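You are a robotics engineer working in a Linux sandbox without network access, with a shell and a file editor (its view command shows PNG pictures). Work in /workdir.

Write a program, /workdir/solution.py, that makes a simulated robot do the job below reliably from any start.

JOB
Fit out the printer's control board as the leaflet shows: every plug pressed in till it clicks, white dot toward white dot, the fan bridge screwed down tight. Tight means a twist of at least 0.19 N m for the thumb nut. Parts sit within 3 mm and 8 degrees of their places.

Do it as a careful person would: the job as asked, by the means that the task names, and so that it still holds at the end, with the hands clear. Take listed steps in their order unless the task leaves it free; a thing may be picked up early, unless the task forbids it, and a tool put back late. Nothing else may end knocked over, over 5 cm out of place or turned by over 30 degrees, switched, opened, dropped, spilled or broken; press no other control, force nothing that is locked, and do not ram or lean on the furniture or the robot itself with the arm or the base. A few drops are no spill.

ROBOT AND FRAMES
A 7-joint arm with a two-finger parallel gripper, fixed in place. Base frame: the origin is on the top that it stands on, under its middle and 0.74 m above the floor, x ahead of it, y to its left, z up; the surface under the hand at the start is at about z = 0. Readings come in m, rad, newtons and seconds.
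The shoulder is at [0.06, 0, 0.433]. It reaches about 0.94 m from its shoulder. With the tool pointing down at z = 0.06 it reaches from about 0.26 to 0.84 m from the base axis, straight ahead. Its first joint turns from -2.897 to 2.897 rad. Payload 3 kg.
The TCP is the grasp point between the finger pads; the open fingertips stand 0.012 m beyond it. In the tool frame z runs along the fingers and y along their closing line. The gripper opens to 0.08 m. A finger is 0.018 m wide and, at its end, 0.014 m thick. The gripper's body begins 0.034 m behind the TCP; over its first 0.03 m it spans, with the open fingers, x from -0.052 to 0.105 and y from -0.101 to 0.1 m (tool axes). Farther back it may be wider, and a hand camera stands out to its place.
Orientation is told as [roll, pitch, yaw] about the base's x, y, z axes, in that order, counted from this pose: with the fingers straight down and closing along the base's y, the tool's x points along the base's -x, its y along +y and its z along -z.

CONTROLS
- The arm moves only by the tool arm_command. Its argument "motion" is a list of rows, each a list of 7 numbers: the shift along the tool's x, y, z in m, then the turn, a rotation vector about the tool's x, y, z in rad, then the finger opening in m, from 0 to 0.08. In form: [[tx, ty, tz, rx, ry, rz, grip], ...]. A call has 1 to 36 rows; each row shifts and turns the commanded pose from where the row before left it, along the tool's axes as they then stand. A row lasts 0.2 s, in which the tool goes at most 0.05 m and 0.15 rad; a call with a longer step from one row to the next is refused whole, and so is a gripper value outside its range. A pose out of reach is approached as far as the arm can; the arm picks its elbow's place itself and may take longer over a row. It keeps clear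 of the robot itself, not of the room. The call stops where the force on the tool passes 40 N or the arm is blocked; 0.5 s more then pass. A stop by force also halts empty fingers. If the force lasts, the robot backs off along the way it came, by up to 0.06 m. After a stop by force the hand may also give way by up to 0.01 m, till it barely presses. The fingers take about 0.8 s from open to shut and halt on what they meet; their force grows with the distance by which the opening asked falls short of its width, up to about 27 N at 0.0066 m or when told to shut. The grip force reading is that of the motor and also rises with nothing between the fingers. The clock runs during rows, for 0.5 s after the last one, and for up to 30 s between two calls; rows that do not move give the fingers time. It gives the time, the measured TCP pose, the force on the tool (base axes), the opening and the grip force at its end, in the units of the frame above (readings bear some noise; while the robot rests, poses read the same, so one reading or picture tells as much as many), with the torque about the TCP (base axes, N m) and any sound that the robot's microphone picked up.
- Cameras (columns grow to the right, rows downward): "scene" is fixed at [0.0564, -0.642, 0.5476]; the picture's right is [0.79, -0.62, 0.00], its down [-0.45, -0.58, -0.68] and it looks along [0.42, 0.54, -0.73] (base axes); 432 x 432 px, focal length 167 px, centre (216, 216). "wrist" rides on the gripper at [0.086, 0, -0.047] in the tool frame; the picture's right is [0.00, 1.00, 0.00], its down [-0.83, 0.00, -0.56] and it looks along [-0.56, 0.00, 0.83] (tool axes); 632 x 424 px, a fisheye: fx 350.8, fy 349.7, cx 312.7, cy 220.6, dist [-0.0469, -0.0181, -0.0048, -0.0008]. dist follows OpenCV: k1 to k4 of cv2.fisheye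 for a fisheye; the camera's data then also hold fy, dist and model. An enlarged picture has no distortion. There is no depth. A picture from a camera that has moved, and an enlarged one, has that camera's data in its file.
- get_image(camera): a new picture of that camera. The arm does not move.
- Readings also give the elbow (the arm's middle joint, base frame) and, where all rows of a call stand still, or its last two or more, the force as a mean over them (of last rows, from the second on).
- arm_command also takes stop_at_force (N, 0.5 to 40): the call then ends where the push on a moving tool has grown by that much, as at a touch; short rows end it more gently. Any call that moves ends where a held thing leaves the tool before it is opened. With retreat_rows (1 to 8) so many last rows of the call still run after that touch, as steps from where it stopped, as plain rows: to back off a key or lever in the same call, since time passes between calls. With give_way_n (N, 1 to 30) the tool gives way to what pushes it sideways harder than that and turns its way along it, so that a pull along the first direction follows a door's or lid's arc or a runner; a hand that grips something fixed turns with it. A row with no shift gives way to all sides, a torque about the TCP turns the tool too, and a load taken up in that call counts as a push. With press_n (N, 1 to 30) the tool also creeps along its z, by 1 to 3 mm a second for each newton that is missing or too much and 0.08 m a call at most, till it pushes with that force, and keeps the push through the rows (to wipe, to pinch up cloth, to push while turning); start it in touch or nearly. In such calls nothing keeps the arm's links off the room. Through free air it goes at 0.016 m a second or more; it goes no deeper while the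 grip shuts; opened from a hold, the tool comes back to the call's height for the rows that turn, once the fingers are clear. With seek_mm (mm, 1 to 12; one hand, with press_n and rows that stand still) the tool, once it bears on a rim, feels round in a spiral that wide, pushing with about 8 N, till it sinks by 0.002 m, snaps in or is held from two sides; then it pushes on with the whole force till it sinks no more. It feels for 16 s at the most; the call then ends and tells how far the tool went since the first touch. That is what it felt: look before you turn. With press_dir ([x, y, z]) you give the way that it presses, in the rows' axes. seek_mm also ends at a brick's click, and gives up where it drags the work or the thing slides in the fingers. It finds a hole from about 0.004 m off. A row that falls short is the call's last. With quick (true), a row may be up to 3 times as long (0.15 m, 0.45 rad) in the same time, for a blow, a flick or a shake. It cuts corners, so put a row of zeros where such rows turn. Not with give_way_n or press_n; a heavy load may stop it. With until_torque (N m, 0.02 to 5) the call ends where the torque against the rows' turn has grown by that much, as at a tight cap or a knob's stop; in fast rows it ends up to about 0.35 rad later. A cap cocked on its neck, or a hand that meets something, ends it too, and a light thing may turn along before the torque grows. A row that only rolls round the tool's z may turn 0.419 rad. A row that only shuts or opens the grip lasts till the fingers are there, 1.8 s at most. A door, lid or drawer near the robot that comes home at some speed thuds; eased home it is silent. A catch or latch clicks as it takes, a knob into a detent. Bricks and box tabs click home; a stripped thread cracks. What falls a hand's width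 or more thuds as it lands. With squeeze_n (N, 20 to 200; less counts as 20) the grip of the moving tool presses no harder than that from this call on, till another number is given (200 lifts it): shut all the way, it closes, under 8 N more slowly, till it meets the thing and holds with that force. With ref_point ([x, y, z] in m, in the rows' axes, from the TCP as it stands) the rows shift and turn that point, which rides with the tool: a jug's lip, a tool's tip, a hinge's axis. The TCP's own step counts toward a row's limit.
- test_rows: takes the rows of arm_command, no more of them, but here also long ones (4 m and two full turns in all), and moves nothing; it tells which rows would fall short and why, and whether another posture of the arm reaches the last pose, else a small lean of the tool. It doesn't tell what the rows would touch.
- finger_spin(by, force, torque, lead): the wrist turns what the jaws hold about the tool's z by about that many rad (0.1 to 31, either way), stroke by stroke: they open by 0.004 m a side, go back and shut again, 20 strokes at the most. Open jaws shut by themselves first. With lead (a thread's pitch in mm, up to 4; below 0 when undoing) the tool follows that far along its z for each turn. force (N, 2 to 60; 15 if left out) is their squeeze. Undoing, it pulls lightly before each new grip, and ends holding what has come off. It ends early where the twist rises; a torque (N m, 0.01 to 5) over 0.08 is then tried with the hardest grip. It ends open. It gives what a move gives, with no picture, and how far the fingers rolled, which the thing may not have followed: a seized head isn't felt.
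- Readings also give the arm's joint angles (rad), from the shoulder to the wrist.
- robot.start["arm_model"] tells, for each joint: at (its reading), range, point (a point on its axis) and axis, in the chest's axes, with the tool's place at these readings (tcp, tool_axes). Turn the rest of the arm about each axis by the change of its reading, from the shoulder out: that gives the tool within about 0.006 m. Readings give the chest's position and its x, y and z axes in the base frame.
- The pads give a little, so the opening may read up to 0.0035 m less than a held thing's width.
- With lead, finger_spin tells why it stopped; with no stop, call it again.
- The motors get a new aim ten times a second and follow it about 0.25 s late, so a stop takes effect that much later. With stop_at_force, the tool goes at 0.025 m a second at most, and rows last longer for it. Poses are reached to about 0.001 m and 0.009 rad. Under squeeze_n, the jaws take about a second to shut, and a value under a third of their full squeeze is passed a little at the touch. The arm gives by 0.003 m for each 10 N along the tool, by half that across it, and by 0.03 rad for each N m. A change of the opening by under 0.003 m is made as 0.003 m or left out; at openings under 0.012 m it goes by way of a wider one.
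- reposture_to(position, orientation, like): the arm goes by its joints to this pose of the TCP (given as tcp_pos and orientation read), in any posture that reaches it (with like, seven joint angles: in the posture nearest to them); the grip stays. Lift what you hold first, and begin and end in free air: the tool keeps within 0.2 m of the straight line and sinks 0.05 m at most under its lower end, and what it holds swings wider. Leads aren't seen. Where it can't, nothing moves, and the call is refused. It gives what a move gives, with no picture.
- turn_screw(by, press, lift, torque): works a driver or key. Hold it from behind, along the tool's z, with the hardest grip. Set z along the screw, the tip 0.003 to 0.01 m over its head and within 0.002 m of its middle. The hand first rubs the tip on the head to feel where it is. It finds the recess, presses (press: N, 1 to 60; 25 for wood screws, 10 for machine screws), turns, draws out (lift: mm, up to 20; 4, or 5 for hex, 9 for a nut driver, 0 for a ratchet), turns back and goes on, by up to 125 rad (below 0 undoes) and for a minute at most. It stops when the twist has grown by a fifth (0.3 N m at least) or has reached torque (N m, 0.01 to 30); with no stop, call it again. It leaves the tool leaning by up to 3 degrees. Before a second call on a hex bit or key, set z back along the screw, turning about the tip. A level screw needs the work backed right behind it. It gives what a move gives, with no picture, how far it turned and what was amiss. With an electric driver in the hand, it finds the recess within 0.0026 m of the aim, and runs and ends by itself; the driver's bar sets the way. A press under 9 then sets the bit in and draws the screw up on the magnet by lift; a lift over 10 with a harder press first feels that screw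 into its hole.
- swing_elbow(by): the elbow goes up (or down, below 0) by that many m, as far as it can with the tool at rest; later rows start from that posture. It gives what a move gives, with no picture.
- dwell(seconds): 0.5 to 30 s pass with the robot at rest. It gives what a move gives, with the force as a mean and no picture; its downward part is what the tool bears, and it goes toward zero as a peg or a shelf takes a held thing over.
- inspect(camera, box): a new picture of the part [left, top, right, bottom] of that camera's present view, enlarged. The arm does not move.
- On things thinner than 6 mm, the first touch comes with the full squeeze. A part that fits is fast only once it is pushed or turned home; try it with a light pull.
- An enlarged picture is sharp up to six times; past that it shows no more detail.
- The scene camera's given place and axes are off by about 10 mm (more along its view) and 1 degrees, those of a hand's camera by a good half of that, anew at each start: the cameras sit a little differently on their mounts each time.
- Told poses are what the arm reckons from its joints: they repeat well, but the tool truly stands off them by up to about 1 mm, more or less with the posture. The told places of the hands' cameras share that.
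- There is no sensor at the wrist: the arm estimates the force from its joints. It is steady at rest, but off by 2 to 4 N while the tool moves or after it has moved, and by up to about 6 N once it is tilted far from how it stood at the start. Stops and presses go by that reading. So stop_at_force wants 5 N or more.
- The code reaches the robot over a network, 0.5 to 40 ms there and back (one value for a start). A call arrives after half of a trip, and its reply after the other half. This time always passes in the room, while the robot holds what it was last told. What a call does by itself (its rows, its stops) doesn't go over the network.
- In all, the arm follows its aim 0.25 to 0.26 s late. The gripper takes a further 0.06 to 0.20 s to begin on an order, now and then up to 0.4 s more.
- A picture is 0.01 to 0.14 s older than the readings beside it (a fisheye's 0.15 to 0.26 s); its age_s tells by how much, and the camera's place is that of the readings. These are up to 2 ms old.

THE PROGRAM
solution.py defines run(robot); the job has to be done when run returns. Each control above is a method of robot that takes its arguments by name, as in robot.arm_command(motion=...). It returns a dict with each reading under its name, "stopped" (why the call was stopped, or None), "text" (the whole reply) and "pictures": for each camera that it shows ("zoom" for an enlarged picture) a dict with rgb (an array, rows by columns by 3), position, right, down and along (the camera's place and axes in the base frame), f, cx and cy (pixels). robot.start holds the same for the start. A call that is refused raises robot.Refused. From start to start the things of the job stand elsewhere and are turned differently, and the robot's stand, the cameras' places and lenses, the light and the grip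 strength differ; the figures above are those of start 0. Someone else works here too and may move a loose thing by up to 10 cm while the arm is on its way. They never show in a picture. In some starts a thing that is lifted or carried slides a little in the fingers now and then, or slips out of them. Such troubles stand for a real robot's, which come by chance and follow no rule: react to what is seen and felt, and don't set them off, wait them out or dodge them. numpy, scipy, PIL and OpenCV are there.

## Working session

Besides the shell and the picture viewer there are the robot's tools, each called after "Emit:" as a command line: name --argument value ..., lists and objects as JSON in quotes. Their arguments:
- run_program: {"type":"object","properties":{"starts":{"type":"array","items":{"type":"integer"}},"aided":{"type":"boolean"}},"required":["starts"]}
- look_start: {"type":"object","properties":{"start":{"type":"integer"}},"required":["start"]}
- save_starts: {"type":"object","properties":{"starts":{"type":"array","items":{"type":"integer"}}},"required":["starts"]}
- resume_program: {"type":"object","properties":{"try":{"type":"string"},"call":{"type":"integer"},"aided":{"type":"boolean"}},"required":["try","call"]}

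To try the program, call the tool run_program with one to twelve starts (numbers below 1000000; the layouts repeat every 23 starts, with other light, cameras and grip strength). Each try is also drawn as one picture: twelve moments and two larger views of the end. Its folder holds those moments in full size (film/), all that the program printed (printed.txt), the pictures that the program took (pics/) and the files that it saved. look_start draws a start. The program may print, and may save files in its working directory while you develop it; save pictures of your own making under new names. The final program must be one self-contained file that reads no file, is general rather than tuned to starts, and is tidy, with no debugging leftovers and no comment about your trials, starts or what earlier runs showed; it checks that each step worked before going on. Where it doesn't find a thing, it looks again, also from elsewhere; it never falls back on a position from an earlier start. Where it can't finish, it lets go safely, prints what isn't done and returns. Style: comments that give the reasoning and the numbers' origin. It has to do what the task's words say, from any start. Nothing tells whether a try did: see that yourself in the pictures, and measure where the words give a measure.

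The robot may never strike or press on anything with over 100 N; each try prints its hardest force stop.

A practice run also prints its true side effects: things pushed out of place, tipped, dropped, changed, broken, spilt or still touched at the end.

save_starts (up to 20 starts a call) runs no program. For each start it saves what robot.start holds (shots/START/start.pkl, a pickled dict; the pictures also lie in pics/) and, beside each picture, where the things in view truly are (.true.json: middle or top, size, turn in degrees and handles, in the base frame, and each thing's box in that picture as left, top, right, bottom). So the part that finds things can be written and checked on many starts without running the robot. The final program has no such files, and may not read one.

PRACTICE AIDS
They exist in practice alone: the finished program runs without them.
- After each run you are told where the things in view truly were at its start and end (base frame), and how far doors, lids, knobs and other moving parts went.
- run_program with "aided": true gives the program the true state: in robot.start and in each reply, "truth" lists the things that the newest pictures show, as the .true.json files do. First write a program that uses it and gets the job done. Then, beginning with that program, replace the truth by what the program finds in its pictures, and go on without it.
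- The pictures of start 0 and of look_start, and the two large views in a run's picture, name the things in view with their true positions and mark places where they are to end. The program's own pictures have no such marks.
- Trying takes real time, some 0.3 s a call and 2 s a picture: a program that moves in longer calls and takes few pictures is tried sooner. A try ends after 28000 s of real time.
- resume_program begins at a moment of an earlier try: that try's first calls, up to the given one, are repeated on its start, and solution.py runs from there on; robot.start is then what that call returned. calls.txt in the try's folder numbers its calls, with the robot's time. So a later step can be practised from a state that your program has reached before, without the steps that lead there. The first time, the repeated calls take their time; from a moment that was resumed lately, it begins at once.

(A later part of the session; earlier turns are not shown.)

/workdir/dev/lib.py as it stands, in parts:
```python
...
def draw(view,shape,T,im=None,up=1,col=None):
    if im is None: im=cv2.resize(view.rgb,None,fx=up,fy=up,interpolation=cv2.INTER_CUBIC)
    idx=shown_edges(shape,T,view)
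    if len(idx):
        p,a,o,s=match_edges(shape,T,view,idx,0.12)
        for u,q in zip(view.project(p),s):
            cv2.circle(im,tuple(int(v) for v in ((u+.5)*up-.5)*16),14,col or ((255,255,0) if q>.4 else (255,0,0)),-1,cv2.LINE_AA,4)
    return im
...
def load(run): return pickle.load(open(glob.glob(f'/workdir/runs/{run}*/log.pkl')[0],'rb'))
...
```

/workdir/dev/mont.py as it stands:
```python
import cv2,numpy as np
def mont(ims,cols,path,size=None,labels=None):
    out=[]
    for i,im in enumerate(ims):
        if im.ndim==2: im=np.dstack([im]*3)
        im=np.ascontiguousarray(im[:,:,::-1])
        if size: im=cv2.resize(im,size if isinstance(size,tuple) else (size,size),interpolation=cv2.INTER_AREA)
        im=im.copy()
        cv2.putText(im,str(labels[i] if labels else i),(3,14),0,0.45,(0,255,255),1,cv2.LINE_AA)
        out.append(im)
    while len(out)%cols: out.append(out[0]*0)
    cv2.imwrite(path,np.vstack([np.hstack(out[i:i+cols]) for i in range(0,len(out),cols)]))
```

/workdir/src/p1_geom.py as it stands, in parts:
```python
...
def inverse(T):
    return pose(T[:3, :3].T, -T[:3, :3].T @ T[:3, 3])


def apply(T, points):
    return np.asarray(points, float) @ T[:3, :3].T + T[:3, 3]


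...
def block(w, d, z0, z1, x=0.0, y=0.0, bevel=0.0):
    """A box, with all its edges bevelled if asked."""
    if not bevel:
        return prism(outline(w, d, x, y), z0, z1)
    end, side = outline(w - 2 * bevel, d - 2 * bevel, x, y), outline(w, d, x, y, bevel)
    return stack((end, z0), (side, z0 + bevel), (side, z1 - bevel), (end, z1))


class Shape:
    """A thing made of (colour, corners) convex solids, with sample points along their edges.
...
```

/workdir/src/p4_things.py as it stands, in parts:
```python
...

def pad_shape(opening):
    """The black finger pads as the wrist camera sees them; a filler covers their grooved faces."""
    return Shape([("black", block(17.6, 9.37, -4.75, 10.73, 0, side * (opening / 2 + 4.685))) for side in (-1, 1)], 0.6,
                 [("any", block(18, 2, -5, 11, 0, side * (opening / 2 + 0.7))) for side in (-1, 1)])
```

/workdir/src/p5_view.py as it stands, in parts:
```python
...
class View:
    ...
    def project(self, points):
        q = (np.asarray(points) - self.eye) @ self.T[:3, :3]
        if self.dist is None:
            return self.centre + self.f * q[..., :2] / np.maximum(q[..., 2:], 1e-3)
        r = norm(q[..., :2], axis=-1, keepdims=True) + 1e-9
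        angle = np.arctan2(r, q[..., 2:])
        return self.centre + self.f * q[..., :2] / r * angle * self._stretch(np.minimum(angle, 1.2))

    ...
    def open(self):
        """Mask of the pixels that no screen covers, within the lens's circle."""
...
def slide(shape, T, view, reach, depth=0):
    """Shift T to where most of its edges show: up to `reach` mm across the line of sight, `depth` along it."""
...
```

```bash
cd /workdir && cat src/p7_arm.py src/p8_bench.py
```

```text
# ----------------------------------------------------------------------------------------------
# Moving the arm and taking pictures
# ----------------------------------------------------------------------------------------------

CAMERA = pose(turn((-0.4682, -0.4686, 1.5196)), (85.8, -0.23, -46.6))    # as told, in the tool frame
SHARPEST = 6.0      # enlargement beyond which no more detail shows


class Mishap(Exception):
    """A step did not work out; the caller looks at what is there now and plans again."""


class Arm:
    def __init__(self, robot):
        self.robot = robot
        self.reading = robot.start
        self.aim = self.pose                # the commanded pose, from which rows count
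        self.grip = min(self.width, 80)     # the commanded opening
        self.load = np.zeros((0, 16))       # boxes of what is held, in the tool frame
        self.mount = np.eye(4)
        self.heard = ""
        self.obstacles = lambda: np.vstack([TABLE, STAND])
        self.wide = View(robot.start["pictures"]["wrist"])

    @property
    def pose(self):
        roll, pitch, yaw = self.reading["orientation"]
        return pose(turn(yaw * Z) @ turn(pitch * Y) @ turn(roll * X) @ FINGERS_DOWN,
                    1000 * np.array(self.reading["tcp_pos"]))

    @property
    def joints(self):
        return np.array(self.reading["joint angles"])

    @property
    def width(self):
        return 1000 * self.reading["width"]

    @property
    def force(self):
        return np.array(self.reading["contact_force"])

    def call(self, control, **arguments):
        """Run a control that moves; gives why it stopped early, or None."""
        self.reading = getattr(self.robot, control)(**arguments)
        self.heard += " ".join(line for line in self.reading["text"].splitlines() if "sound" in line or "hear" in line)
        if self.reading["stopped"]:
            self.aim = self.pose
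        return self.reading["stopped"]

    def line(self, goal, step=25.0, **options):
        """Move straight to the pose `goal`, `step` mm a row."""
        distance, angle = apart(self.aim, goal)
        n = min(36, max(1, math.ceil(distance / step), math.ceil(angle / 7)))
        shift = (goal[:3, 3] - self.aim[:3, 3]) / n
        spin = turn_vector(self.aim[:3, :3].T @ goal[:3, :3]) / n
        rows = [[*(shift @ self.aim[:3, :3] @ turn(i * spin) / 1000), *spin, self.grip / 1000] for i in range(n)]
        self.aim = goal
        return self.call("arm_command", motion=np.array(rows).tolist(), **options)

    def shift(self, by, step=25.0, **options):
        return self.line(shifted(self.aim, by), step, **options)

    def rest(self, rows=1, **options):
        return self.call("arm_command", motion=[[0, 0, 0, 0, 0, 0, float(self.grip) / 1000]] * rows, **options)

    def set_grip(self, opening):
        if abs(opening - self.grip) > 0.1:
            self.grip = opening
            self.rest()

    def body(self, opening=None):
        """Boxes of all that rides with the tool."""
        return np.vstack([HAND, fingers(max(self.grip, self.width) if opening is None else opening), self.load])

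    def best_posture(self, T, obstacles, near=None, pull=0.25):
        """The easiest posture for T whose forearm is clear, and its cost; or (None, inf)."""
        options = postures(T)
        near = self.joints if near is None else near
        costs = strain(options) + pull * norm(options - near, axis=1)
        for i in np.argsort(costs)[:40:8]:
            if gap(forearm(options[i])[1], obstacles, 5) > 0:
                return options[i], costs[i]
        return None, math.inf

    def _leg_ok(self, a, b, body, obstacles, room):
        """Whether the joint-space line from a to b is clear and stays near the tool's straight line."""
        n = max(3, math.ceil(abs(b - a).max() / 0.05))
        start, end = forward(a)[0][:3, 3], forward(b)[0][:3, 3]
        for share in sorted(np.arange(1, n + 1) / n, key=lambda s: (s * 4) % 1):
            T, links = forearm(a + share * (b - a))
            bulge = norm(T[:3, 3] - start - share * (end - start))
            if bulge > (70 if len(self.load) else 150) or T[2, 3] < min(start[2], end[2]) - 40:
                return False
            if gap(np.vstack([placed(body, T), links]), obstacles, room) < room:
                return False
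        return True

    def _legs(self, a, b, check, depth):
        """Postures that lead from a to b, halving the way and pulling its middle onto the line."""
        if check(a, b):
            return [b]
        if depth == 0:
            return None
        middle = (a + b) / 2
        ends = np.array([forward(q)[0][:3, 3] - SHOULDER for q in (a, b)])
        point = ends.mean(0)
        point[:2] *= max(1, min(norm(ends[:, :2], axis=1).mean(), 330) / norm(point[:2]))   # round the trunk
        options = postures(pose(forward(middle)[0][:3, :3], point + SHOULDER + 5 * depth * Z))
        if len(options) and abs(options - middle).max(1).min() < 0.8:
            middle = options[norm(options - middle, axis=1).argmin()]
        first = self._legs(a, middle, check, depth - 1)
        second = first and self._legs(middle, b, check, depth - 1)
        return first + second if second else None

    def route(self, start, goal):
        """The lowest clear list of postures from `start` to `goal`, or None."""
        body, obstacles = self.body(), self.obstacles()
        ends = [gap(np.vstack([placed(body, T), links]), obstacles) for T, links in map(forearm, (start, goal))]
        room = min(12, 0.6 * min(ends) - 1 if min(ends) > 0 else min(ends) - 1)

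        def raised(q, level):
            T = forward(q)[0]
            out = (T[:3, 3] - SHOULDER) * [1, 1, 0]
            rise = max(0, level - T[2, 3])
            inward = np.clip(norm(out) - np.clip(norm(out), 350, 650), -rise, rise)
            options = postures(shifted(T, rise * Z - inward * unit(out)))
            return options[norm(options - q, axis=1).argmin()] if rise and len(options) else q

        for level, depth in ((0, 2), (110, 2), (170, 3), (260, 3), (380, 3)):
            stops, path = [start, raised(start, level), raised(goal, level), goal], []
            for a, b in zip(stops, stops[1:]):
                if a is not b:
                    legs = self._legs(a, b, lambda p, q: self._leg_ok(p, q, body, obstacles, room), depth)
                    if legs is None:
                        break
                    path += legs
            else:
                return path
        return None

    def travel(self, goal, posture=None):
        """Go to the pose `goal` through free air."""
        if posture is None:
            posture = self.best_posture(goal, self.obstacles())[0]
        path = posture is not None and self.route(self.joints, posture)
        if not path:
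            raise Mishap("no clear way to the next pose")
        self.follow(path, goal)

    def follow(self, path, goal):
        for q in path:
            self.aim = goal if q is path[-1] else forward(q)[0]
            R = self.aim[:3, :3] @ FINGERS_DOWN
            angles = [math.atan2(R[2, 1], R[2, 2]), -math.asin(np.clip(R[2, 0], -1, 1)), math.atan2(R[1, 0], R[0, 0])]
            try:
                stopped = self.call("reposture_to", position=(self.aim[:3, 3] / 1000).tolist(),
                                    orientation=angles, like=q.tolist())
            except self.robot.Refused as refusal:
                self.aim, stopped = self.pose, str(refusal)
            if stopped:
                raise Mishap(stopped)

    def sight(self, tool=None):
        """The wrist camera at this tool pose, as a view that is good for its geometry only."""
        view = copy.copy(self.wide)
        view.told = (self.pose if tool is None else tool) @ CAMERA
        view.remount(self.mount)
        return view

    def picture(self, points=None):
        """The wrist camera's whole picture, or an enlarged one that takes in these points."""
        if points is None:
            picture = self.robot.get_image(camera="wrist")["pictures"]["wrist"]
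        else:
            pixels, size = self.sight().project(points), self.wide.size
            middle = np.clip((pixels.min(0) + pixels.max(0)) / 2, 20, size - 20)
            half = max(np.ptp(pixels, axis=0).max() / 2, 0.42 * size[0] / SHARPEST)
            window = np.r_[np.maximum(middle - half, 0), np.minimum(middle + half, size)].round().astype(int)
            picture = self.robot.inspect(camera="wrist", box=window.tolist())["pictures"]["zoom"]
        view = View(picture, self.mount, self.wide.gains)
        view.screens = [(finger_shape(round(self.width)), self.pose)]
        return view
# ----------------------------------------------------------------------------------------------
# What is known about the bench, and looking for it
# ----------------------------------------------------------------------------------------------

UNSEEN_ROOM = np.array([box((-2000, -2000, 0), (2000, 2000, 275))])    # nothing tops the leaflet
STAND_SHAPE = Shape([("black", block(450, 356, 72, 103, -75, 46)), ("black", block(400, 280, 0, 72, -100, 45)),
                     ("white", block(230, 170, 103, 440, 25))], 500)
UPRIGHT = np.diag([0, 0, 1e3, 1e8, 1e8, 0])     # a fit's weight that keeps a thing flat on the table


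class Part:
    def __init__(self, kind, T):
        self.kind, self.T, self.fitted = kind, T, False

    @property
    def middle(self):
        return apply(self.T, self.kind.shape.middle)

    @property
    def boxes(self):
        return placed(self.kind.boxes, self.T)


def ball(centre, radius):
    return centre + radius * sphere(20)


def straight_down(along):
    """A liking for cameras that look straight down, the picture's long side in this direction."""
    return lambda camera: 30 * (1 + camera[2, 2]) - 3 * abs(camera[:3, 0] @ along)


class Bench:
    def __init__(self, arm):
        self.arm = arm
        self.board = self.leaflet = None
        self.holders = []           # (shape, boxes, pose)
        self.parts = []
        self.board_looks = []       # (told camera pose, points on the board, the same as that camera saw them)
        self.tcp_looks = []         # the TCP as the camera saw it
        arm.obstacles = self.obstacles

    def fixtures(self):
        """Boxes of all that is not a part."""
        if self.leaflet is None:
            return np.vstack([UNSEEN_ROOM, STAND])
        return np.vstack([TABLE, STAND, placed(BOARD_BOXES, self.board), placed(LEAFLET_BOXES, self.leaflet),
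                          *[placed(boxes, T) for _, boxes, T in self.holders]])

    def obstacles(self, but=None):
        return np.vstack([self.fixtures(), *[part.boxes for part in self.parts if part is not but]])

    def screens(self):
        return [(STAND_SHAPE, np.eye(4))] + ([] if self.leaflet is None else [(LEAFLET, self.leaflet)])

    def picture(self, points=None):
        view = self.arm.picture(points)
        view.screens += self.screens()
        return view

    def look_at(self, point, distance, dislike=lambda camera: 0.0):
        """Bring the wrist camera to where it has a free sight of the point from that far."""
        arm, obstacles, options = self.arm, self.obstacles(), []
        body = arm.body()
        for yaw, pitch, roll in itertools.product(range(0, 360, 20), (34, 17, 0, -15), (0, -25, 25)):
            R = about(Z, yaw) @ about(X, roll) @ about(Y, pitch) @ FINGERS_DOWN
            T = pose(R, point - R @ apply(CAMERA, distance * Z))
            camera = T @ CAMERA
            ring = point + np.c_[circle(15, sides=4), np.zeros(4)]
            hidden = sum(shape.hides(apply(inverse(P), ring), apply(inverse(P), camera[:3, 3])).sum()
                         for shape, P in self.screens())
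            if gap(placed(body, T), obstacles) >= 25:
                posture, cost = arm.best_posture(T, obstacles)
                if posture is not None:
                    options.append((cost + 3 * hidden + abs(roll) / 80 + dislike(camera), T, posture))
        for _, T, posture in sorted(options, key=lambda option: option[0])[:6]:
            path = arm.route(arm.joints, posture)
            if path:
                return arm.follow(path, T)
        raise Mishap("no place to look from")

    def measure_board(self, guesses, doubt):
        """Fit the board, which is within `doubt` mm of one of the guesses, in a new picture."""
        view = self.picture(apply(guesses[0], rim(236, 156, 0, 2)))
        guesses = [slide(BOARD, slide(BOARD, T, view, doubt, doubt), view, 3) for T in guesses]
        T, score = max((fit(BOARD, T, [view], (2, 1.5, 1, 0.7, 0.5, 0.4, 0.3, 0.2, 0.2)) for T in guesses),
                       key=lambda result: result[1])
        DEBUG("board", score=score, step=step_between(guesses[0], T)[:3])
        if score < 0.33:
            return False
        points = BOARD.points[shown_edges(BOARD, T, view)]
        points = points[np.linspace(0, len(points) - 1, 16).astype(int)]
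        self.board_looks.append((view.told, points, apply(inverse(view.T) @ T, points)))
        self.board = T
        self.solve_mount()
        return True

    def measure_pads(self):
        """See where the fingers stand from the camera; unlike the board, this is free of the arm's errors."""
        pads, tool = pad_shape(self.arm.grip), self.arm.pose
        view = self.arm.picture(apply(tool, 1.15 * pads.corners))
        view.screens = []
        T, score = fit(pads, slide(pads, tool, view, 3, 3), [view], FINE, (tool, np.diag([0, 0, 0, 1e4, 1e6, 1e4])))
        DEBUG("pads", view, score=score, off=(inverse(tool) @ T)[:3, 3])
        if score > 0.4 and apart(T, tool)[0] < 3:
            self.tcp_looks.append(apply(inverse(view.T), T[:3, 3]))
            self.solve_mount()

    def solve_mount(self):
        """The camera's mount and the board's pose that best agree with all looks at the board and the pads."""
        flat = level(self.board, BOARD_TOP)

        def unpack(z):
            return pose(turn(z[3:6] / 1000), z[:3]), nudged(flat, np.r_[z[6:9], 0, 0, z[9] / 1000])

        def misfit(z):
            mount, board = unpack(z)
            # Far pictures count for less. The last terms hold the mount and the board's height
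            # to what is known of them beforehand.
            errors = [(apply(told @ mount, seen) - apply(board, points)).ravel() * 200 / norm(seen.mean(0))
                      for told, points, seen in self.board_looks]
            errors += [apply(CAMERA @ mount, tcp) * 15 for tcp in self.tcp_looks]
            return np.concatenate([*errors, z[:3] / 4, z[3:6] / 8, z[8:9] * 3])

        result = least_squares(misfit, np.ones(10), diff_step=1e-3)
        DEBUG("mount", x=result.x, rms=np.sqrt((result.fun ** 2).mean()))
        self.arm.mount, self.board = unpack(result.x)

    def find_board(self):
        """Find the board roughly in the start's pictures, else from high up; then exactly."""
        start = [View(picture) for picture in self.arm.robot.start["pictures"].values()]
        rough = [sight_board([view], np.array([300, 0]), np.array([500, 700])) for view in start]
        rough = [T for T, score in sorted(rough, key=lambda result: -result[1]) if score > 0.4]
        for T in rough + [pose(about(Z, a), about(Z, a) @ (520, 0, 0)) for a in (0, 40, 80, -40, -80)]:
            try:
                self.look_at(T[:3, 3], 440, straight_down(T[:3, 0]))
            except Mishap:
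                continue
            view = self.picture()
            T, score = sight_board([view], T[:3, 3], 250)
            T = level(T, BOARD_TOP)
            if score > 0.4 and self.measure_board([T, T @ pose(about(Z, 180))], 21):
                view.remount(self.arm.mount)
                return view
        raise Mishap("the board is nowhere to be seen")

    def calibrate(self):
        """See the board from different sides, as the camera sits a little askew on its mount."""
        for x in (0, -40, 40, 0):
            def sameness(camera):
                return -min(apart(camera, told)[1] + 1.5 * angle_between(camera[:3, 2], told[:3, 2])
                            for told, _, _ in self.board_looks) / 30
            self.look_at(apply(self.board, (x, 0, 0)), 200, sameness)
            self.measure_board([self.board], 24 if len(self.board_looks) < 3 else 8)
        self.measure_pads()

    def floor_at(self, point):
        """Height of the table, tray or board under a point."""
        slabs = [(self.board, (129, 87), 4), (self.board, (110, 70), BOARD_TOP)]
        slabs += [(T, (94, 64), 6) for _, _, T in self.holders]
        return max([0] + [z for T, half, z in slabs if (abs(apply(inverse(T), point)[:2]) < half).all()])

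    def blobs(self, view):
        """Patches of the parts' colours in a wide picture that no known thing explains: (colour, place, mm2)."""
        trays = view.shadow(BOARD, self.board, 2)
        green = view.masks["green"] & ~trays
        for shape, _, T in self.holders:
            trays |= view.shadow(shape, T, 2)
        free = view.open.copy()
        for part in self.parts:
            free &= ~view.shadow(part.kind.shape, part.T, 3)
        ground = (view.masks["table"] | trays).astype(np.float32)
        # Things on the floor or on a shelf aren't surrounded by the table.
        free &= cv2.blur(ground, (61, 61)) > 0.4 * cv2.blur(view.open.astype(np.float32), (61, 61))
        white = cv2.morphologyEx((view.masks["white"] & ~trays).astype(np.uint8), cv2.MORPH_OPEN, np.ones((4, 4)))
        masks, found = {**view.masks, "green": green, "white": white > 0}, []
        for colour in dict.fromkeys(kind.main for kind in KINDS):
            mask = cv2.morphologyEx(masks[colour].astype(np.uint8), cv2.MORPH_CLOSE, np.ones((3, 3)))
            _, _, stats, centres = cv2.connectedComponentsWithStats(mask * view.open)
            for pixels, centre in zip(stats[1:, cv2.CC_STAT_AREA], centres[1:]):
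                point = view.on_level(centre, 12)
                distance = norm(point - view.eye)
                area = pixels * (distance / view.f[0]) ** 2
                least, most = (110, 900) if colour == "white" else (30, 9000)
                if (pixels > 8 and least < area < most and distance < 1.6 * view.eye[2] and norm(point[:2]) < 1050
                        and free[int(centre[1]), int(centre[0])]):
                    found.append((colour, point, area))
        return found

    def scan(self, wide, within=1.6):
        """Bring the list of loose parts up to date from a wide picture, taking a close-up of each new patch."""
        for part in [part for part in self.parts if not part.fitted]:
            place = wide.shadow(part.kind.shape, part.T, 1)
            if wide.shows(ball(part.middle, part.kind.radius), 20).all() and wide.open[place].all():
                if wide.masks["table"][place].mean() > 0.8 or not wide.masks[part.kind.main][place].any():
                    print("gone", part.kind.name, part.middle)  # DEBUG
                    self.parts.remove(part)
        for colour, point, area in self.blobs(wide):
            if norm(point - wide.eye) > within * wide.eye[2] or any(
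                    gap(part.boxes, box(point, point)[None]) < 12 for part in self.parts if not part.fitted):
                continue
            if colour == "orange" and area > 900:
                self.examine_bridge(wide, point)
            else:
                self.examine([kind for kind in KINDS if kind.main == colour and kind is not BRIDGE], point)

    def examine(self, kinds, point):
        view, floor = self.picture(ball(point, 36)), self.floor_at(point)
        results = best_first((*recognise(kind, view, point, floor), kind) for kind in kinds)
        rating, T, kind = results[0]
        DEBUG("examine", view, kind, T, point=point, floor=floor, kinds=[k.name for k in kinds], ratings=[r[0] for r in results])
        if rating > 0.95:
            self.parts.append(Part(kind, T))

    def examine_bridge(self, wide, point):
        z = self.floor_at(point)
        ends = np.vstack([rim(34, 38, z + 4, 3) + x * X for x in (-90, 90)])
        tests = [(ends, "orange", 1), (rim(120, 32, z + 14), "black", 0.5), (rim(230, 54, z + 4), "orange", -0.5)]
        T = shifted(place_flat([wide], tests, (*(point[:2] - 110), 0), (*(point[:2] + 110), 180))[0], z * Z)
        view = self.picture(apply(T, rim(250, 70, 0, 2)))
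        rating, T = rated_fit(BRIDGE, slide(BRIDGE.shape, T, view, 6), view, (3, 2, 2) + COARSE + FINE[:3])
        DEBUG("bridge", view, BRIDGE, T, ratings=[rating])
        if rating > 0.95:
            self.parts.append(Part(BRIDGE, T))

    def survey(self):
        self.arm.grip = 60
        self.arm.shift(max(0, 390 - self.arm.pose[2, 3]) * Z, 45)      # the hand may start just over the leaflet
        views = [self.find_board()]
        self.leaflet = sight_leaflet(views, self.board)[0]
        self.calibrate()
        views[0].remount(self.arm.mount)
        for side, (shape, boxes) in ((-1, DRIVER_HOLDER), (1, PLUG_HOLDER)):
            self.look_at(apply(self.board, (side * 210, -60, 0)), 440, straight_down(self.board[:3, 1]))
            views.append(self.arm.picture())
            self.leaflet = sight_leaflet(views, self.board)[0]
            wide = copy.copy(views[-1])
            wide.open = wide.open & ~np.any([wide.shadow(*screen, 3) for screen in self.screens()], axis=0)
            T, score = sight_holder([views[0], wide], self.board, side)
            view = self.picture(apply(T, rim(200, 140, 0, 2)))
            T2, s2 = fit(shape, T, [view], (2, 1.5, 1, 0.7, 0.5, 0.4), (T, UPRIGHT))
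            print("holder", score, s2, step_between(T, T2))  # DEBUG
            self.holders.append((shape, boxes, T2))
            self.scan(wide)
```

```bash
cd /workdir && cat dev/lib.py dev/show.py solution.py; ls runs; ls runs/013_start12 runs/013_start12/dbg | head -60
```

```text
import os
os.environ["OPENBLAS_NUM_THREADS"]="1"
import sys,glob,pickle,os,time,json
sys.path.insert(0,'/workdir/dev')
for _f in sorted(glob.glob('/workdir/src/p*.py')): exec(compile(open(_f).read(),_f,'exec'))
from mont import mont
np.set_printoptions(suppress=True,linewidth=200,precision=2)
def draw(view,shape,T,im=None,up=1,col=None):
    if im is None: im=cv2.resize(view.rgb,None,fx=up,fy=up,interpolation=cv2.INTER_CUBIC)
    idx=shown_edges(shape,T,view)
    if len(idx):
        p,a,o,s=match_edges(shape,T,view,idx,0.12)
        for u,q in zip(view.project(p),s):
            cv2.circle(im,tuple(int(v) for v in ((u+.5)*up-.5)*16),14,col or ((255,255,0) if q>.4 else (255,0,0)),-1,cv2.LINE_AA,4)
    return im
def fit_dims(model,par,groups,free,sigmas,spacing=1.0,fixpose=False,verbose=True):
    """groups: list of [T,[views]]; fits poses and named dims"""
    from types import SimpleNamespace as NS
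    par=dict(par); par0=dict(par)
    for sg in sigmas:
        sh=mk(model(NS(**par)),spacing); dP=[]
        for k in free:
            c=np.vstack([v for _,v in model(NS(**{**par,k:par[k]+.01}))]); d=(c-sh.corners)/.01
            dP.append(d[sh.ends[:,0]]*(1-sh.share)+d[sh.ends[:,1]]*sh.share)
        dP=np.array(dP); n=len(free); N=n+6*len(groups); H=np.eye(N)*.05; H[:n,:n]+=np.eye(n)*1; g=np.zeros(N); S=[]; E=[]
        for gi,(T,vs) in enumerate(groups):
            for v in vs:
                idx=shown_edges(sh,T,v)
                if not len(idx): continue
                p,a,o,s=match_edges(sh,T,v,idx,sg); S.append(s.mean()); E.append(np.sqrt((s*o*o).sum()/s.sum()))
                J=np.c_[np.einsum('kij,ij->ik',dP[:,idx],a@T[:3,:3]),a,np.cross(p-T[:3,3],a)]
                ii=np.r_[0:n,n+6*gi:n+6*gi+6]; H[np.ix_(ii,ii)]+=J.T@(J*s[:,None]); g[ii]+=J.T@(s*o)
        d=np.linalg.solve(H,g)
        for i,k in enumerate(free): par[k]+=d[i]
        for gi,G in enumerate(groups): G[0]=nudged(G[0],d[n+6*gi:n+6*gi+6])
    if verbose:
        print('score',np.round(S,2),'rms',np.mean(E).round(3)); print(', '.join('%s=%.2f'%(k,par[k]) for k in par))
    return par,mk(model(NS(**par)),spacing)
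M0=pose(turn(np.array([2.9,3.2,-6.0])/1000),[1.95,-2.8,4.7])   # mount of start 0
def tri(obs):
    A=np.zeros((3,3)); b=np.zeros(3)
    for v,u in obs:
        d=v.rays(u); P=np.eye(3)-np.outer(d,d); A+=P; b+=P@v.eye
    return np.linalg.solve(A,b)
def load(run): return pickle.load(open(glob.glob(f'/workdir/runs/{run}*/log.pkl')[0],'rb'))
def pic(path,mount=np.eye(4)):
    c=json.load(open(path[:-4]+'.json')); c['rgb']=cv2.imread(path)[:,:,::-1]; return View(c,mount)

def mk(s,spacing=1.0): return Shape([x for x in s if x[0][0]!='_'],spacing,[(x[0][1:],x[1]) for x in s if x[0][0]=='_'])
class Rec:
    """robot proxy that logs every call (pictures as jpg-free arrays) to log.pkl"""
    def __init__(s,robot): s.r=robot; s.start=robot.start; s.Refused=robot.Refused; s.f=open('rec.pkl','wb'); s.n=0; s.put('start',{},robot.start); s.t=0
    def put(s,name,kw,r):
        r=dict(r); r['pictures']={k:{**p,'rgb':cv2.imencode('.jpg',np.ascontiguousarray(p['rgb'][:,:,::-1]),[cv2.IMWRITE_JPEG_QUALITY,96,cv2.IMWRITE_JPEG_SAMPLING_FACTOR,cv2.IMWRITE_JPEG_SAMPLING_FACTOR_444])[1]} for k,p in (r.get('pictures') or {}).items()}
        pickle.dump((name,kw,r),s.f); s.f.flush()
    def __getattr__(s,name):
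        def f(**kw):
            t=time.time(); r=getattr(s.r,name)(**kw); s.t+=time.time()-t; s.n+=1; s.put(name,kw,r); return r
        return f
def rec(run):
    f=open(glob.glob(f'/workdir/runs/{run}*/rec.pkl')[0],'rb'); L=[]
    while True:
        try: L.append(pickle.load(f))
        except EOFError: return L
def P_(l,k=None):
    p=l[2]['pictures']; p=p[k] if k else list(p.values())[-1]
    return {**p,'rgb':cv2.imdecode(p['rgb'],1)[:,:,::-1]}
_dbg={'n':0,'on':False,'robot':None}
def DEBUG(tag,view=None,kind=None,T=None,**kw):
    n=_dbg['n']=_dbg['n']+1; c=_dbg['robot'].n if _dbg['robot'] else 0
    f=lambda v: np.round(v,2) if not isinstance(v,str) and not (isinstance(v,list) and v and isinstance(v[0],str)) and v is not None else v
    print(f'[{n} c{c}] {tag}',kind.name if kind else '',*(() if T is None else (apply(T,kind.shape.middle).round(1),'up',T[2,:3])),*[f'{k}={f(v)}' for k,v in kw.items() if k[0]!='_' and k not in('point','floor','kinds')],flush=True)
    if _dbg['on'] and view is not None:
        os.makedirs('dbg',exist_ok=True)
        d=dict(tag=tag,kind=kind and kind.name,T=T,kw=kw,jpg=cv2.imencode('.jpg',np.ascontiguousarray(view.rgb[:,:,::-1]),[1,96,cv2.IMWRITE_JPEG_SAMPLING_FACTOR,cv2.IMWRITE_JPEG_SAMPLING_FACTOR_444])[1],cam=view.T,f=view.f,centre=view.centre,dist=view.dist,gains=view.gains,call=c,reading={k:v for k,v in _dbg['arm'].reading.items() if k not in('pictures','arm_model')})
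        pickle.dump(d,open(f'dbg/{n:03d}.pkl','wb'))
def dbg(path):
    d=pickle.load(open(path,'rb')); C=d['cam']
    v=View(dict(rgb=cv2.imdecode(d['jpg'],1)[:,:,::-1],right=C[:3,0],down=C[:3,1],along=C[:3,2],position=C[:3,3]/1000,f=d['f'][0],fy=d['f'][1],cx=d['centre'][0],cy=d['centre'][1],dist=d['dist']),np.eye(4),d['gains'])
    a=Arm.__new__(Arm); a.reading=d['reading']; v.screens=[(finger_shape(round(a.width)),a.pose),(STAND_SHAPE,np.eye(4))]
    d['tool']=a.pose; d['view']=v; d['kind']=KN.get(d['kind']); return d
KN={k.name:k for k in KINDS}
from lib import *
# usage: show.py run_glob [tag|numbers...]
ims=[];lab=[]
for f in sorted(glob.glob(f'/workdir/runs/{sys.argv[1]}/dbg/*.pkl')):
    n=int(f[-7:-4])
    if len(sys.argv)>2 and all(a.isdigit() for a in sys.argv[2:]) and str(n) not in sys.argv[2:]: continue
    d=dbg(f); v=d['view']
    if len(sys.argv)>2 and not (d['tag'] in sys.argv[2:] or str(n) in sys.argv[2:]): continue
    im=v.rgb.copy()
    if d['T'] is not None:
        if not os.environ.get('RAW'): draw(v,d['kind'].shape,d['T'],im)
        if '_board' in d['kw'] and not os.environ.get('RAW'): v.screens.append((d['kind'].shape,d['T'])); draw(v,BOARD,d['kw']['_board'],im)
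        u=v.project(ball(apply(d['T'],d['kind'].shape.middle),d['kind'].radius*float(os.environ.get('R',1.5)))); h=int(min(np.ptp(u,axis=0).max(),632)); c=np.clip((u.max(0)+u.min(0))/2,h/2,632-h/2)
        im=cv2.getRectSubPix(im,(h,h),tuple(c))
    ims.append(im); lab.append(f"{f.split('start')[1].split('/')[0]}:{n} {d['tag']} "+' '.join('%.2f'%r for r in d['kw'].get('ratings',[])))
n=len(ims); cols=min(n,int(np.ceil(np.sqrt(n*1.6)))); mont(ims,cols,'/workdir/pics/a.jpg',min(int(os.environ.get('S',420)),1700//cols),lab)
import sys,time; sys.path.insert(0,'/workdir/dev')
from lib import *
import lib
def run(robot):
    out=sys.stdout; sys.stdout=open('log.txt','w')
    t0=time.time(); robot=Rec(robot); a=Arm(robot); b=Bench(a); lib._dbg.update(on=True,robot=robot,arm=a)
    truth={}; put=robot.put
    def put2(n,kw,r):
        put(n,kw,r); t=r.get('truth') or []
        for x in (t['things'] if isinstance(t,dict) else t): truth[x['name'],tuple(x['centre'])]=x
    robot.put=put2
    def scan(wide):
        DEBUG('wide',wide); pts=[]
        for (n,c) in list(truth):
            p=np.array(c)*1000
            if 'holder' not in n and 'bridge' not in n and 'board' not in n and wide.shows(ball(p,15),10).all() and norm(p-wide.eye)<1.35*wide.eye[2]: pts.append((n,p))
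        for col,p,area in b.blobs(wide):
            if col=='yellow' and norm(p-wide.eye)<1.35*wide.eye[2] and all(norm(p-q)>22 for _,q in pts): pts.append(('thumb nut?',p))
        for n,p in pts[:20]: DEBUG('zoom',b.picture(ball(p,36)),name=n,point=p)
    b.scan=scan
    b.survey()
    pickle.dump((b.board,a.mount,b.leaflet,[h[2] for h in b.holders],list(truth.values()),a.joints),open('b.pkl','wb'))
    sys.stdout.flush(); sys.stdout=out
003_start0
004_start0
005_start0
006_start0
007_start0
008_start0
009_start0
010_start0
010_start13
010_start16
011_start0
011_start13
012_start0
012_start1
012_start10
012_start11
012_start2
012_start3
012_start4
012_start5
012_start6
012_start7
012_start8
012_start9
013_start12
013_start13
013_start14
013_start15
013_start16
013_start17
013_start18
013_start19
013_start20
013_start21
013_start22
runs/013_start12:
b.pkl
calls.txt
dbg
film
film.png
log.txt
pics
printed.txt
rec.pkl
solution.py

runs/013_start12/dbg:
011.pkl
013.pkl
014.pkl
015.pkl
016.pkl
017.pkl
018.pkl
019.pkl
020.pkl
021.pkl
022.pkl
023.pkl
024.pkl
025.pkl
026.pkl
027.pkl
028.pkl
029.pkl
030.pkl
031.pkl
032.pkl
```

View /workdir/start0/pics/000_scene.png

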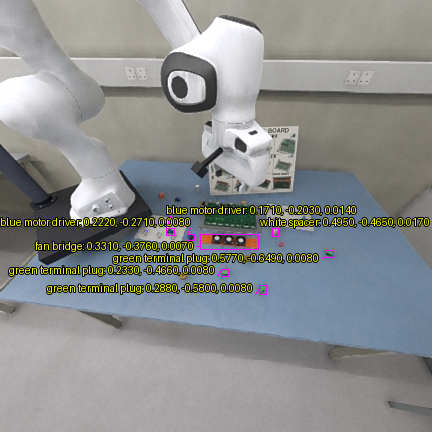

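```bash
cd /workdir/dev && cat > t_pad.py <<'EOF'
from lib import *
ims=[];lab=[]
for r in ['013_start12','013_start15','013_start20','012_start3']:
    for f in sorted(glob.glob(f'/workdir/runs/{r}/dbg/*.pkl'))[:1]:
        d=dbg(f); v=d['view']; v.screens=[]; tool=d['tool']; pads=pad_shape(60)
        print(r,d['tag'],d['kw'],d['reading']['width'])
        T,s=fit(pads, slide(pads, tool, v, 3, 3), [v], FINE, (tool, np.diag([0, 0, 0, 1e4, 1e6, 1e4])))
        im=draw(v,pads,T,up=2); u=v.project(apply(T,pads.corners))*2
        y0=int(u[:,1].min()-60); y1=int(u[:,1].max()+40)
        ims.append(cv2.resize(im[max(y0,0):y1],(1264,330)))
cv2.imwrite('/workdir/pics/a.jpg',np.vstack(ims)[:,:,::-1],[1,92])
EOF
python t_pad.py
```

```text
013_start12 pads {'score': 0.5549968942723398, 'off': array([-1.46,  0.51,  1.79])} 0.0599
013_start15 pads {'score': 0.38814094353619244, 'off': array([-1.13, -0.39,  0.7 ])} 0.0601
013_start20 pads {'score': 0.44732712670965796, 'off': array([-2.67,  1.12,  0.04])} 0.06
012_start3 pads {'score': 0.549622749351152, 'off': array([-1.56, -0.23,  0.01])} 0.0601
```

View /workdir/pics/a.jpg

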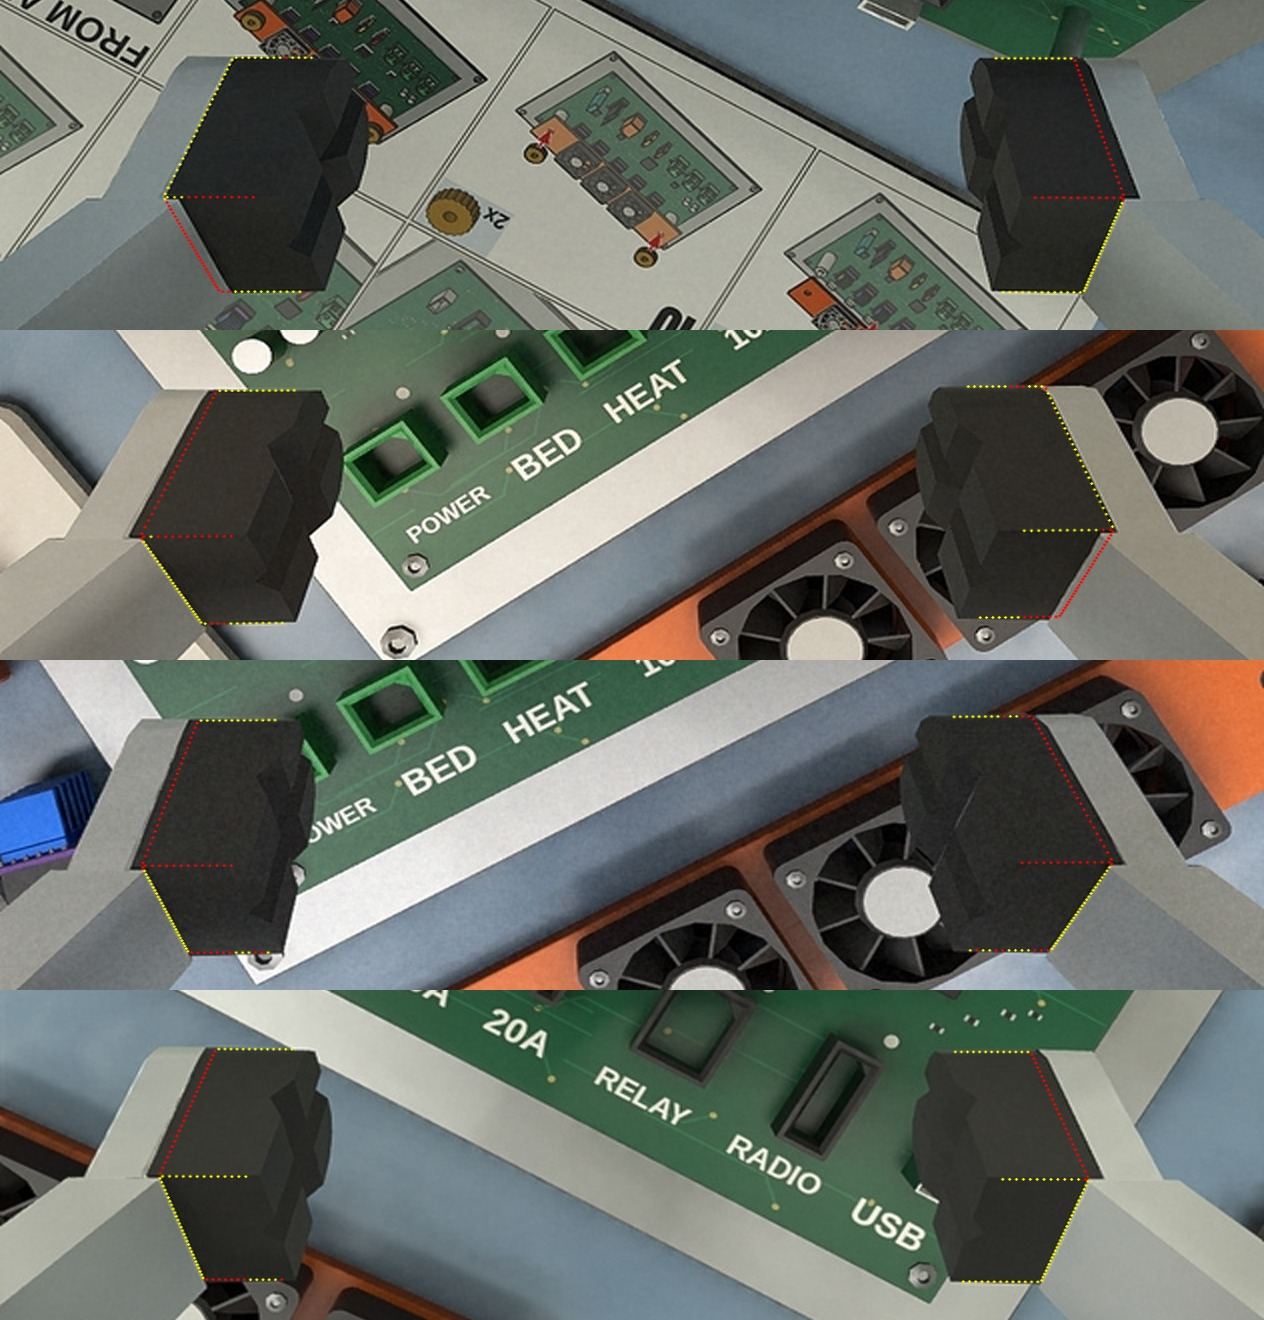

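```bash
cd /workdir/dev && cat > t_pad.py <<'EOF'
from lib import *
D=[]
for r in sorted(glob.glob('/workdir/runs/01[23]_start*')):
    for f in sorted(glob.glob(f'{r}/dbg/*.pkl'))[:1]:
        d=dbg(f); d['view'].screens=[]; D.append(d)
def shape(t2,opening=60):
    S=[]
    for side in (-1,1):
        S+=[("black", block(17.5, t2, -4.75, 10.73, -0.05, side*(opening+t2)/2)),("black", block(0.1, 9.37, -4.75, 10.73, 8.75, side*(opening+9.37)/2))]
    return Shape(S,0.6,[("any", block(18, 2, -5, 11, 0, side * (opening / 2 + 0.7))) for side in (-1, 1)])
for t2 in (8.3,8.45,8.6):
    pads=shape(t2); O=[]
    for d in D:
        v=d['view']; tool=d['tool']
        T,s=fit(pads, slide(pads, tool, v, 3, 3), [v], FINE, (tool, np.diag([0, 0, 0, 1e4, 1e6, 1e4])))
        O.append([*(inverse(tool)@T)[:3,3],s])
    O=np.array(O); print(t2,O.mean(0),O.std(0),abs(O).max(0),O[:,3].min())
    if t2==8.45: print(O.T)
EOF
python t_pad.py
```

```text
8.3 [-0.09  0.07  0.03  0.72] [0.6  0.67 0.63 0.07] [1.15 1.29 1.29 0.83] 0.5912591721139403
8.45 [-0.18  0.07  0.13  0.71] [0.59 0.66 0.63 0.07] [1.26 1.29 1.39 0.85] 0.6003653128895842
[[ 0.87  0.55 -0.32 -0.16  1.05 -0.43 -0.81 -0.46 -0.04  0.93  0.24 -0.86 -0.34 -0.6  -0.17 -0.08 -0.45 -0.66 -1.26 -0.47 -0.92 -0.11  0.28]
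 [-0.37 -0.98 -0.72  0.38  0.44  0.36  0.53  0.58 -0.78 -0.87  0.63  0.2   1.14  0.56 -1.29 -0.72 -0.04 -0.14  0.08  0.69  1.    0.63  0.24]
 [ 0.04 -0.04  0.19  0.97 -0.26 -0.55 -0.33 -0.65  0.54 -0.04  1.1  -0.12  1.2   0.6   1.39  0.13  0.71 -0.16  0.25 -0.91 -0.93  0.09 -0.26]
 [ 0.78  0.72  0.62  0.74  0.7   0.75  0.69  0.66  0.74  0.61  0.73  0.75  0.6   0.67  0.74  0.72  0.76  0.64  0.79  0.85  0.63  0.61  0.82]]
8.6 [-0.29  0.06  0.23  0.66] [0.6  0.66 0.64 0.07] [1.38 1.3  1.5  0.83] 0.5439694113262703
```

```bash
cd /workdir/dev && python - <<'EOF'
import re
p='/workdir/src/p4_things.py'; s=open(p).read()
i=s.index('def pad_shape')
s=s[:i]+'''def pad_shape(opening):
    """The black finger pads, which show wider on the camera's side; a filler covers their grooved faces."""
    return Shape([("black", block(w, d, -4.75, 10.73, x, side * (opening + d) / 2))
                  for w, d, x in ((17.5, 8.35, -0.05), (0.1, 9.37, 8.75)) for side in (-1, 1)], 0.6,
                 [("any", block(18, 2, -5, 11, 0, side * (opening / 2 + 0.7))) for side in (-1, 1)])
'''
open(p,'w').write(s)
EOF
python - <<'EOF'
from lib import *
b=pickle.load(open('/workdir/runs/012_start0/b.pkl','rb'))
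for t in b[4][:30]: print({k:v for k,v in t.items() if k not in('box','boxes')})
EOF
```

```text
{'name': 'fan bridge', 'centre': [0.331, -0.376, 0.007], 'size': [0.22, 0.044, 0.014], 'yaw': -45.0, 'tilt': 0, 'foot_top_z': [0.0, 0.014]}
{'name': 'white spacer', 'centre': [0.411, -0.045, 0.017], 'size': [0.016, 0.016, 0.034], 'yaw': -120.0, 'tilt': 0, 'foot_top_z': [0.0, 0.034]}
{'name': 'white spacer', 'centre': [0.495, -0.465, 0.017], 'size': [0.016, 0.016, 0.034], 'yaw': 52.0, 'tilt': 0, 'foot_top_z': [0.0, 0.034]}
{'name': 'blue motor driver', 'centre': [0.222, -0.271, 0.008], 'size': [0.017, 0.025, 0.023], 'yaw': 120.0, 'tilt': 96, 'foot_top_z': [-0.001, 0.018]}
{'name': 'blue motor driver', 'centre': [0.339, -0.178, 0.011], 'size': [0.017, 0.025, 0.023], 'yaw': 153.0, 'tilt': 100, 'foot_top_z': [-0.002, 0.025]}
{'name': 'blue motor driver', 'centre': [0.293, -0.046, 0.008], 'size': [0.017, 0.025, 0.023], 'yaw': -70.0, 'tilt': 96, 'foot_top_z': [-0.001, 0.018]}
{'name': 'blue motor driver', 'centre': [0.171, -0.203, 0.014], 'size': [0.017, 0.025, 0.023], 'yaw': -59.0, 'tilt': 96, 'foot_top_z': [0.005, 0.024]}
{'name': 'gold motor driver', 'centre': [0.371, -0.142, 0.009], 'size': [0.017, 0.025, 0.023], 'yaw': 135.0, 'tilt': 100, 'foot_top_z': [-0.001, 0.02]}
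{'name': 'green terminal plug', 'centre': [0.233, -0.466, 0.008], 'size': [0.015, 0.015, 0.022], 'yaw': 148.0, 'tilt': 90, 'foot_top_z': [0.0, 0.015]}
{'name': 'green terminal plug', 'centre': [0.577, -0.649, 0.008], 'size': [0.015, 0.015, 0.022], 'yaw': -82.0, 'tilt': 90, 'foot_top_z': [0.0, 0.015]}
{'name': 'green terminal plug', 'centre': [0.288, -0.58, 0.008], 'size': [0.015, 0.015, 0.022], 'yaw': -158.0, 'tilt': 90, 'foot_top_z': [0.0, 0.015]}
{'name': 'red fuse', 'centre': [0.477, -0.518, 0.003], 'size': [0.005, 0.019, 0.019], 'yaw': -81.0, 'tilt': 90, 'foot_top_z': [0.0, 0.005]}
{'name': 'yellow fuse', 'centre': [0.536, -0.25, 0.003], 'size': [0.005, 0.019, 0.019], 'yaw': 57.0, 'tilt': 90, 'foot_top_z': [0.0, 0.005]}
{'name': 'orange relay', 'centre': [0.245, 0.028, 0.009], 'size': [0.017, 0.022, 0.024], 'yaw': 149.0, 'tilt': 90, 'foot_top_z': [0.0, 0.017]}
{'name': 'wireless module', 'centre': [0.694, -0.477, 0.026], 'size': [0.007, 0.024, 0.04], 'yaw': -50.0, 'tilt': 0, 'foot_top_z': [0.006, 0.046]}
{'name': 'teal firmware stick', 'centre': [0.625, -0.502, 0.027], 'size': [0.008, 0.018, 0.042], 'yaw': -50.0, 'tilt': 0, 'foot_top_z': [0.006, 0.048]}
{'name': 'thumb nut', 'centre': [0.118, -0.389, 0.007], 'size': [0.025, 0.025, 0.014], 'yaw': 56.0, 'tilt': 0, 'foot_top_z': [0.0, 0.014]}
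{'name': 'thumb nut', 'centre': [0.33, -0.478, 0.007], 'size': [0.025, 0.025, 0.014], 'yaw': 105.0, 'tilt': 0, 'foot_top_z': [0.0, 0.014]}
```

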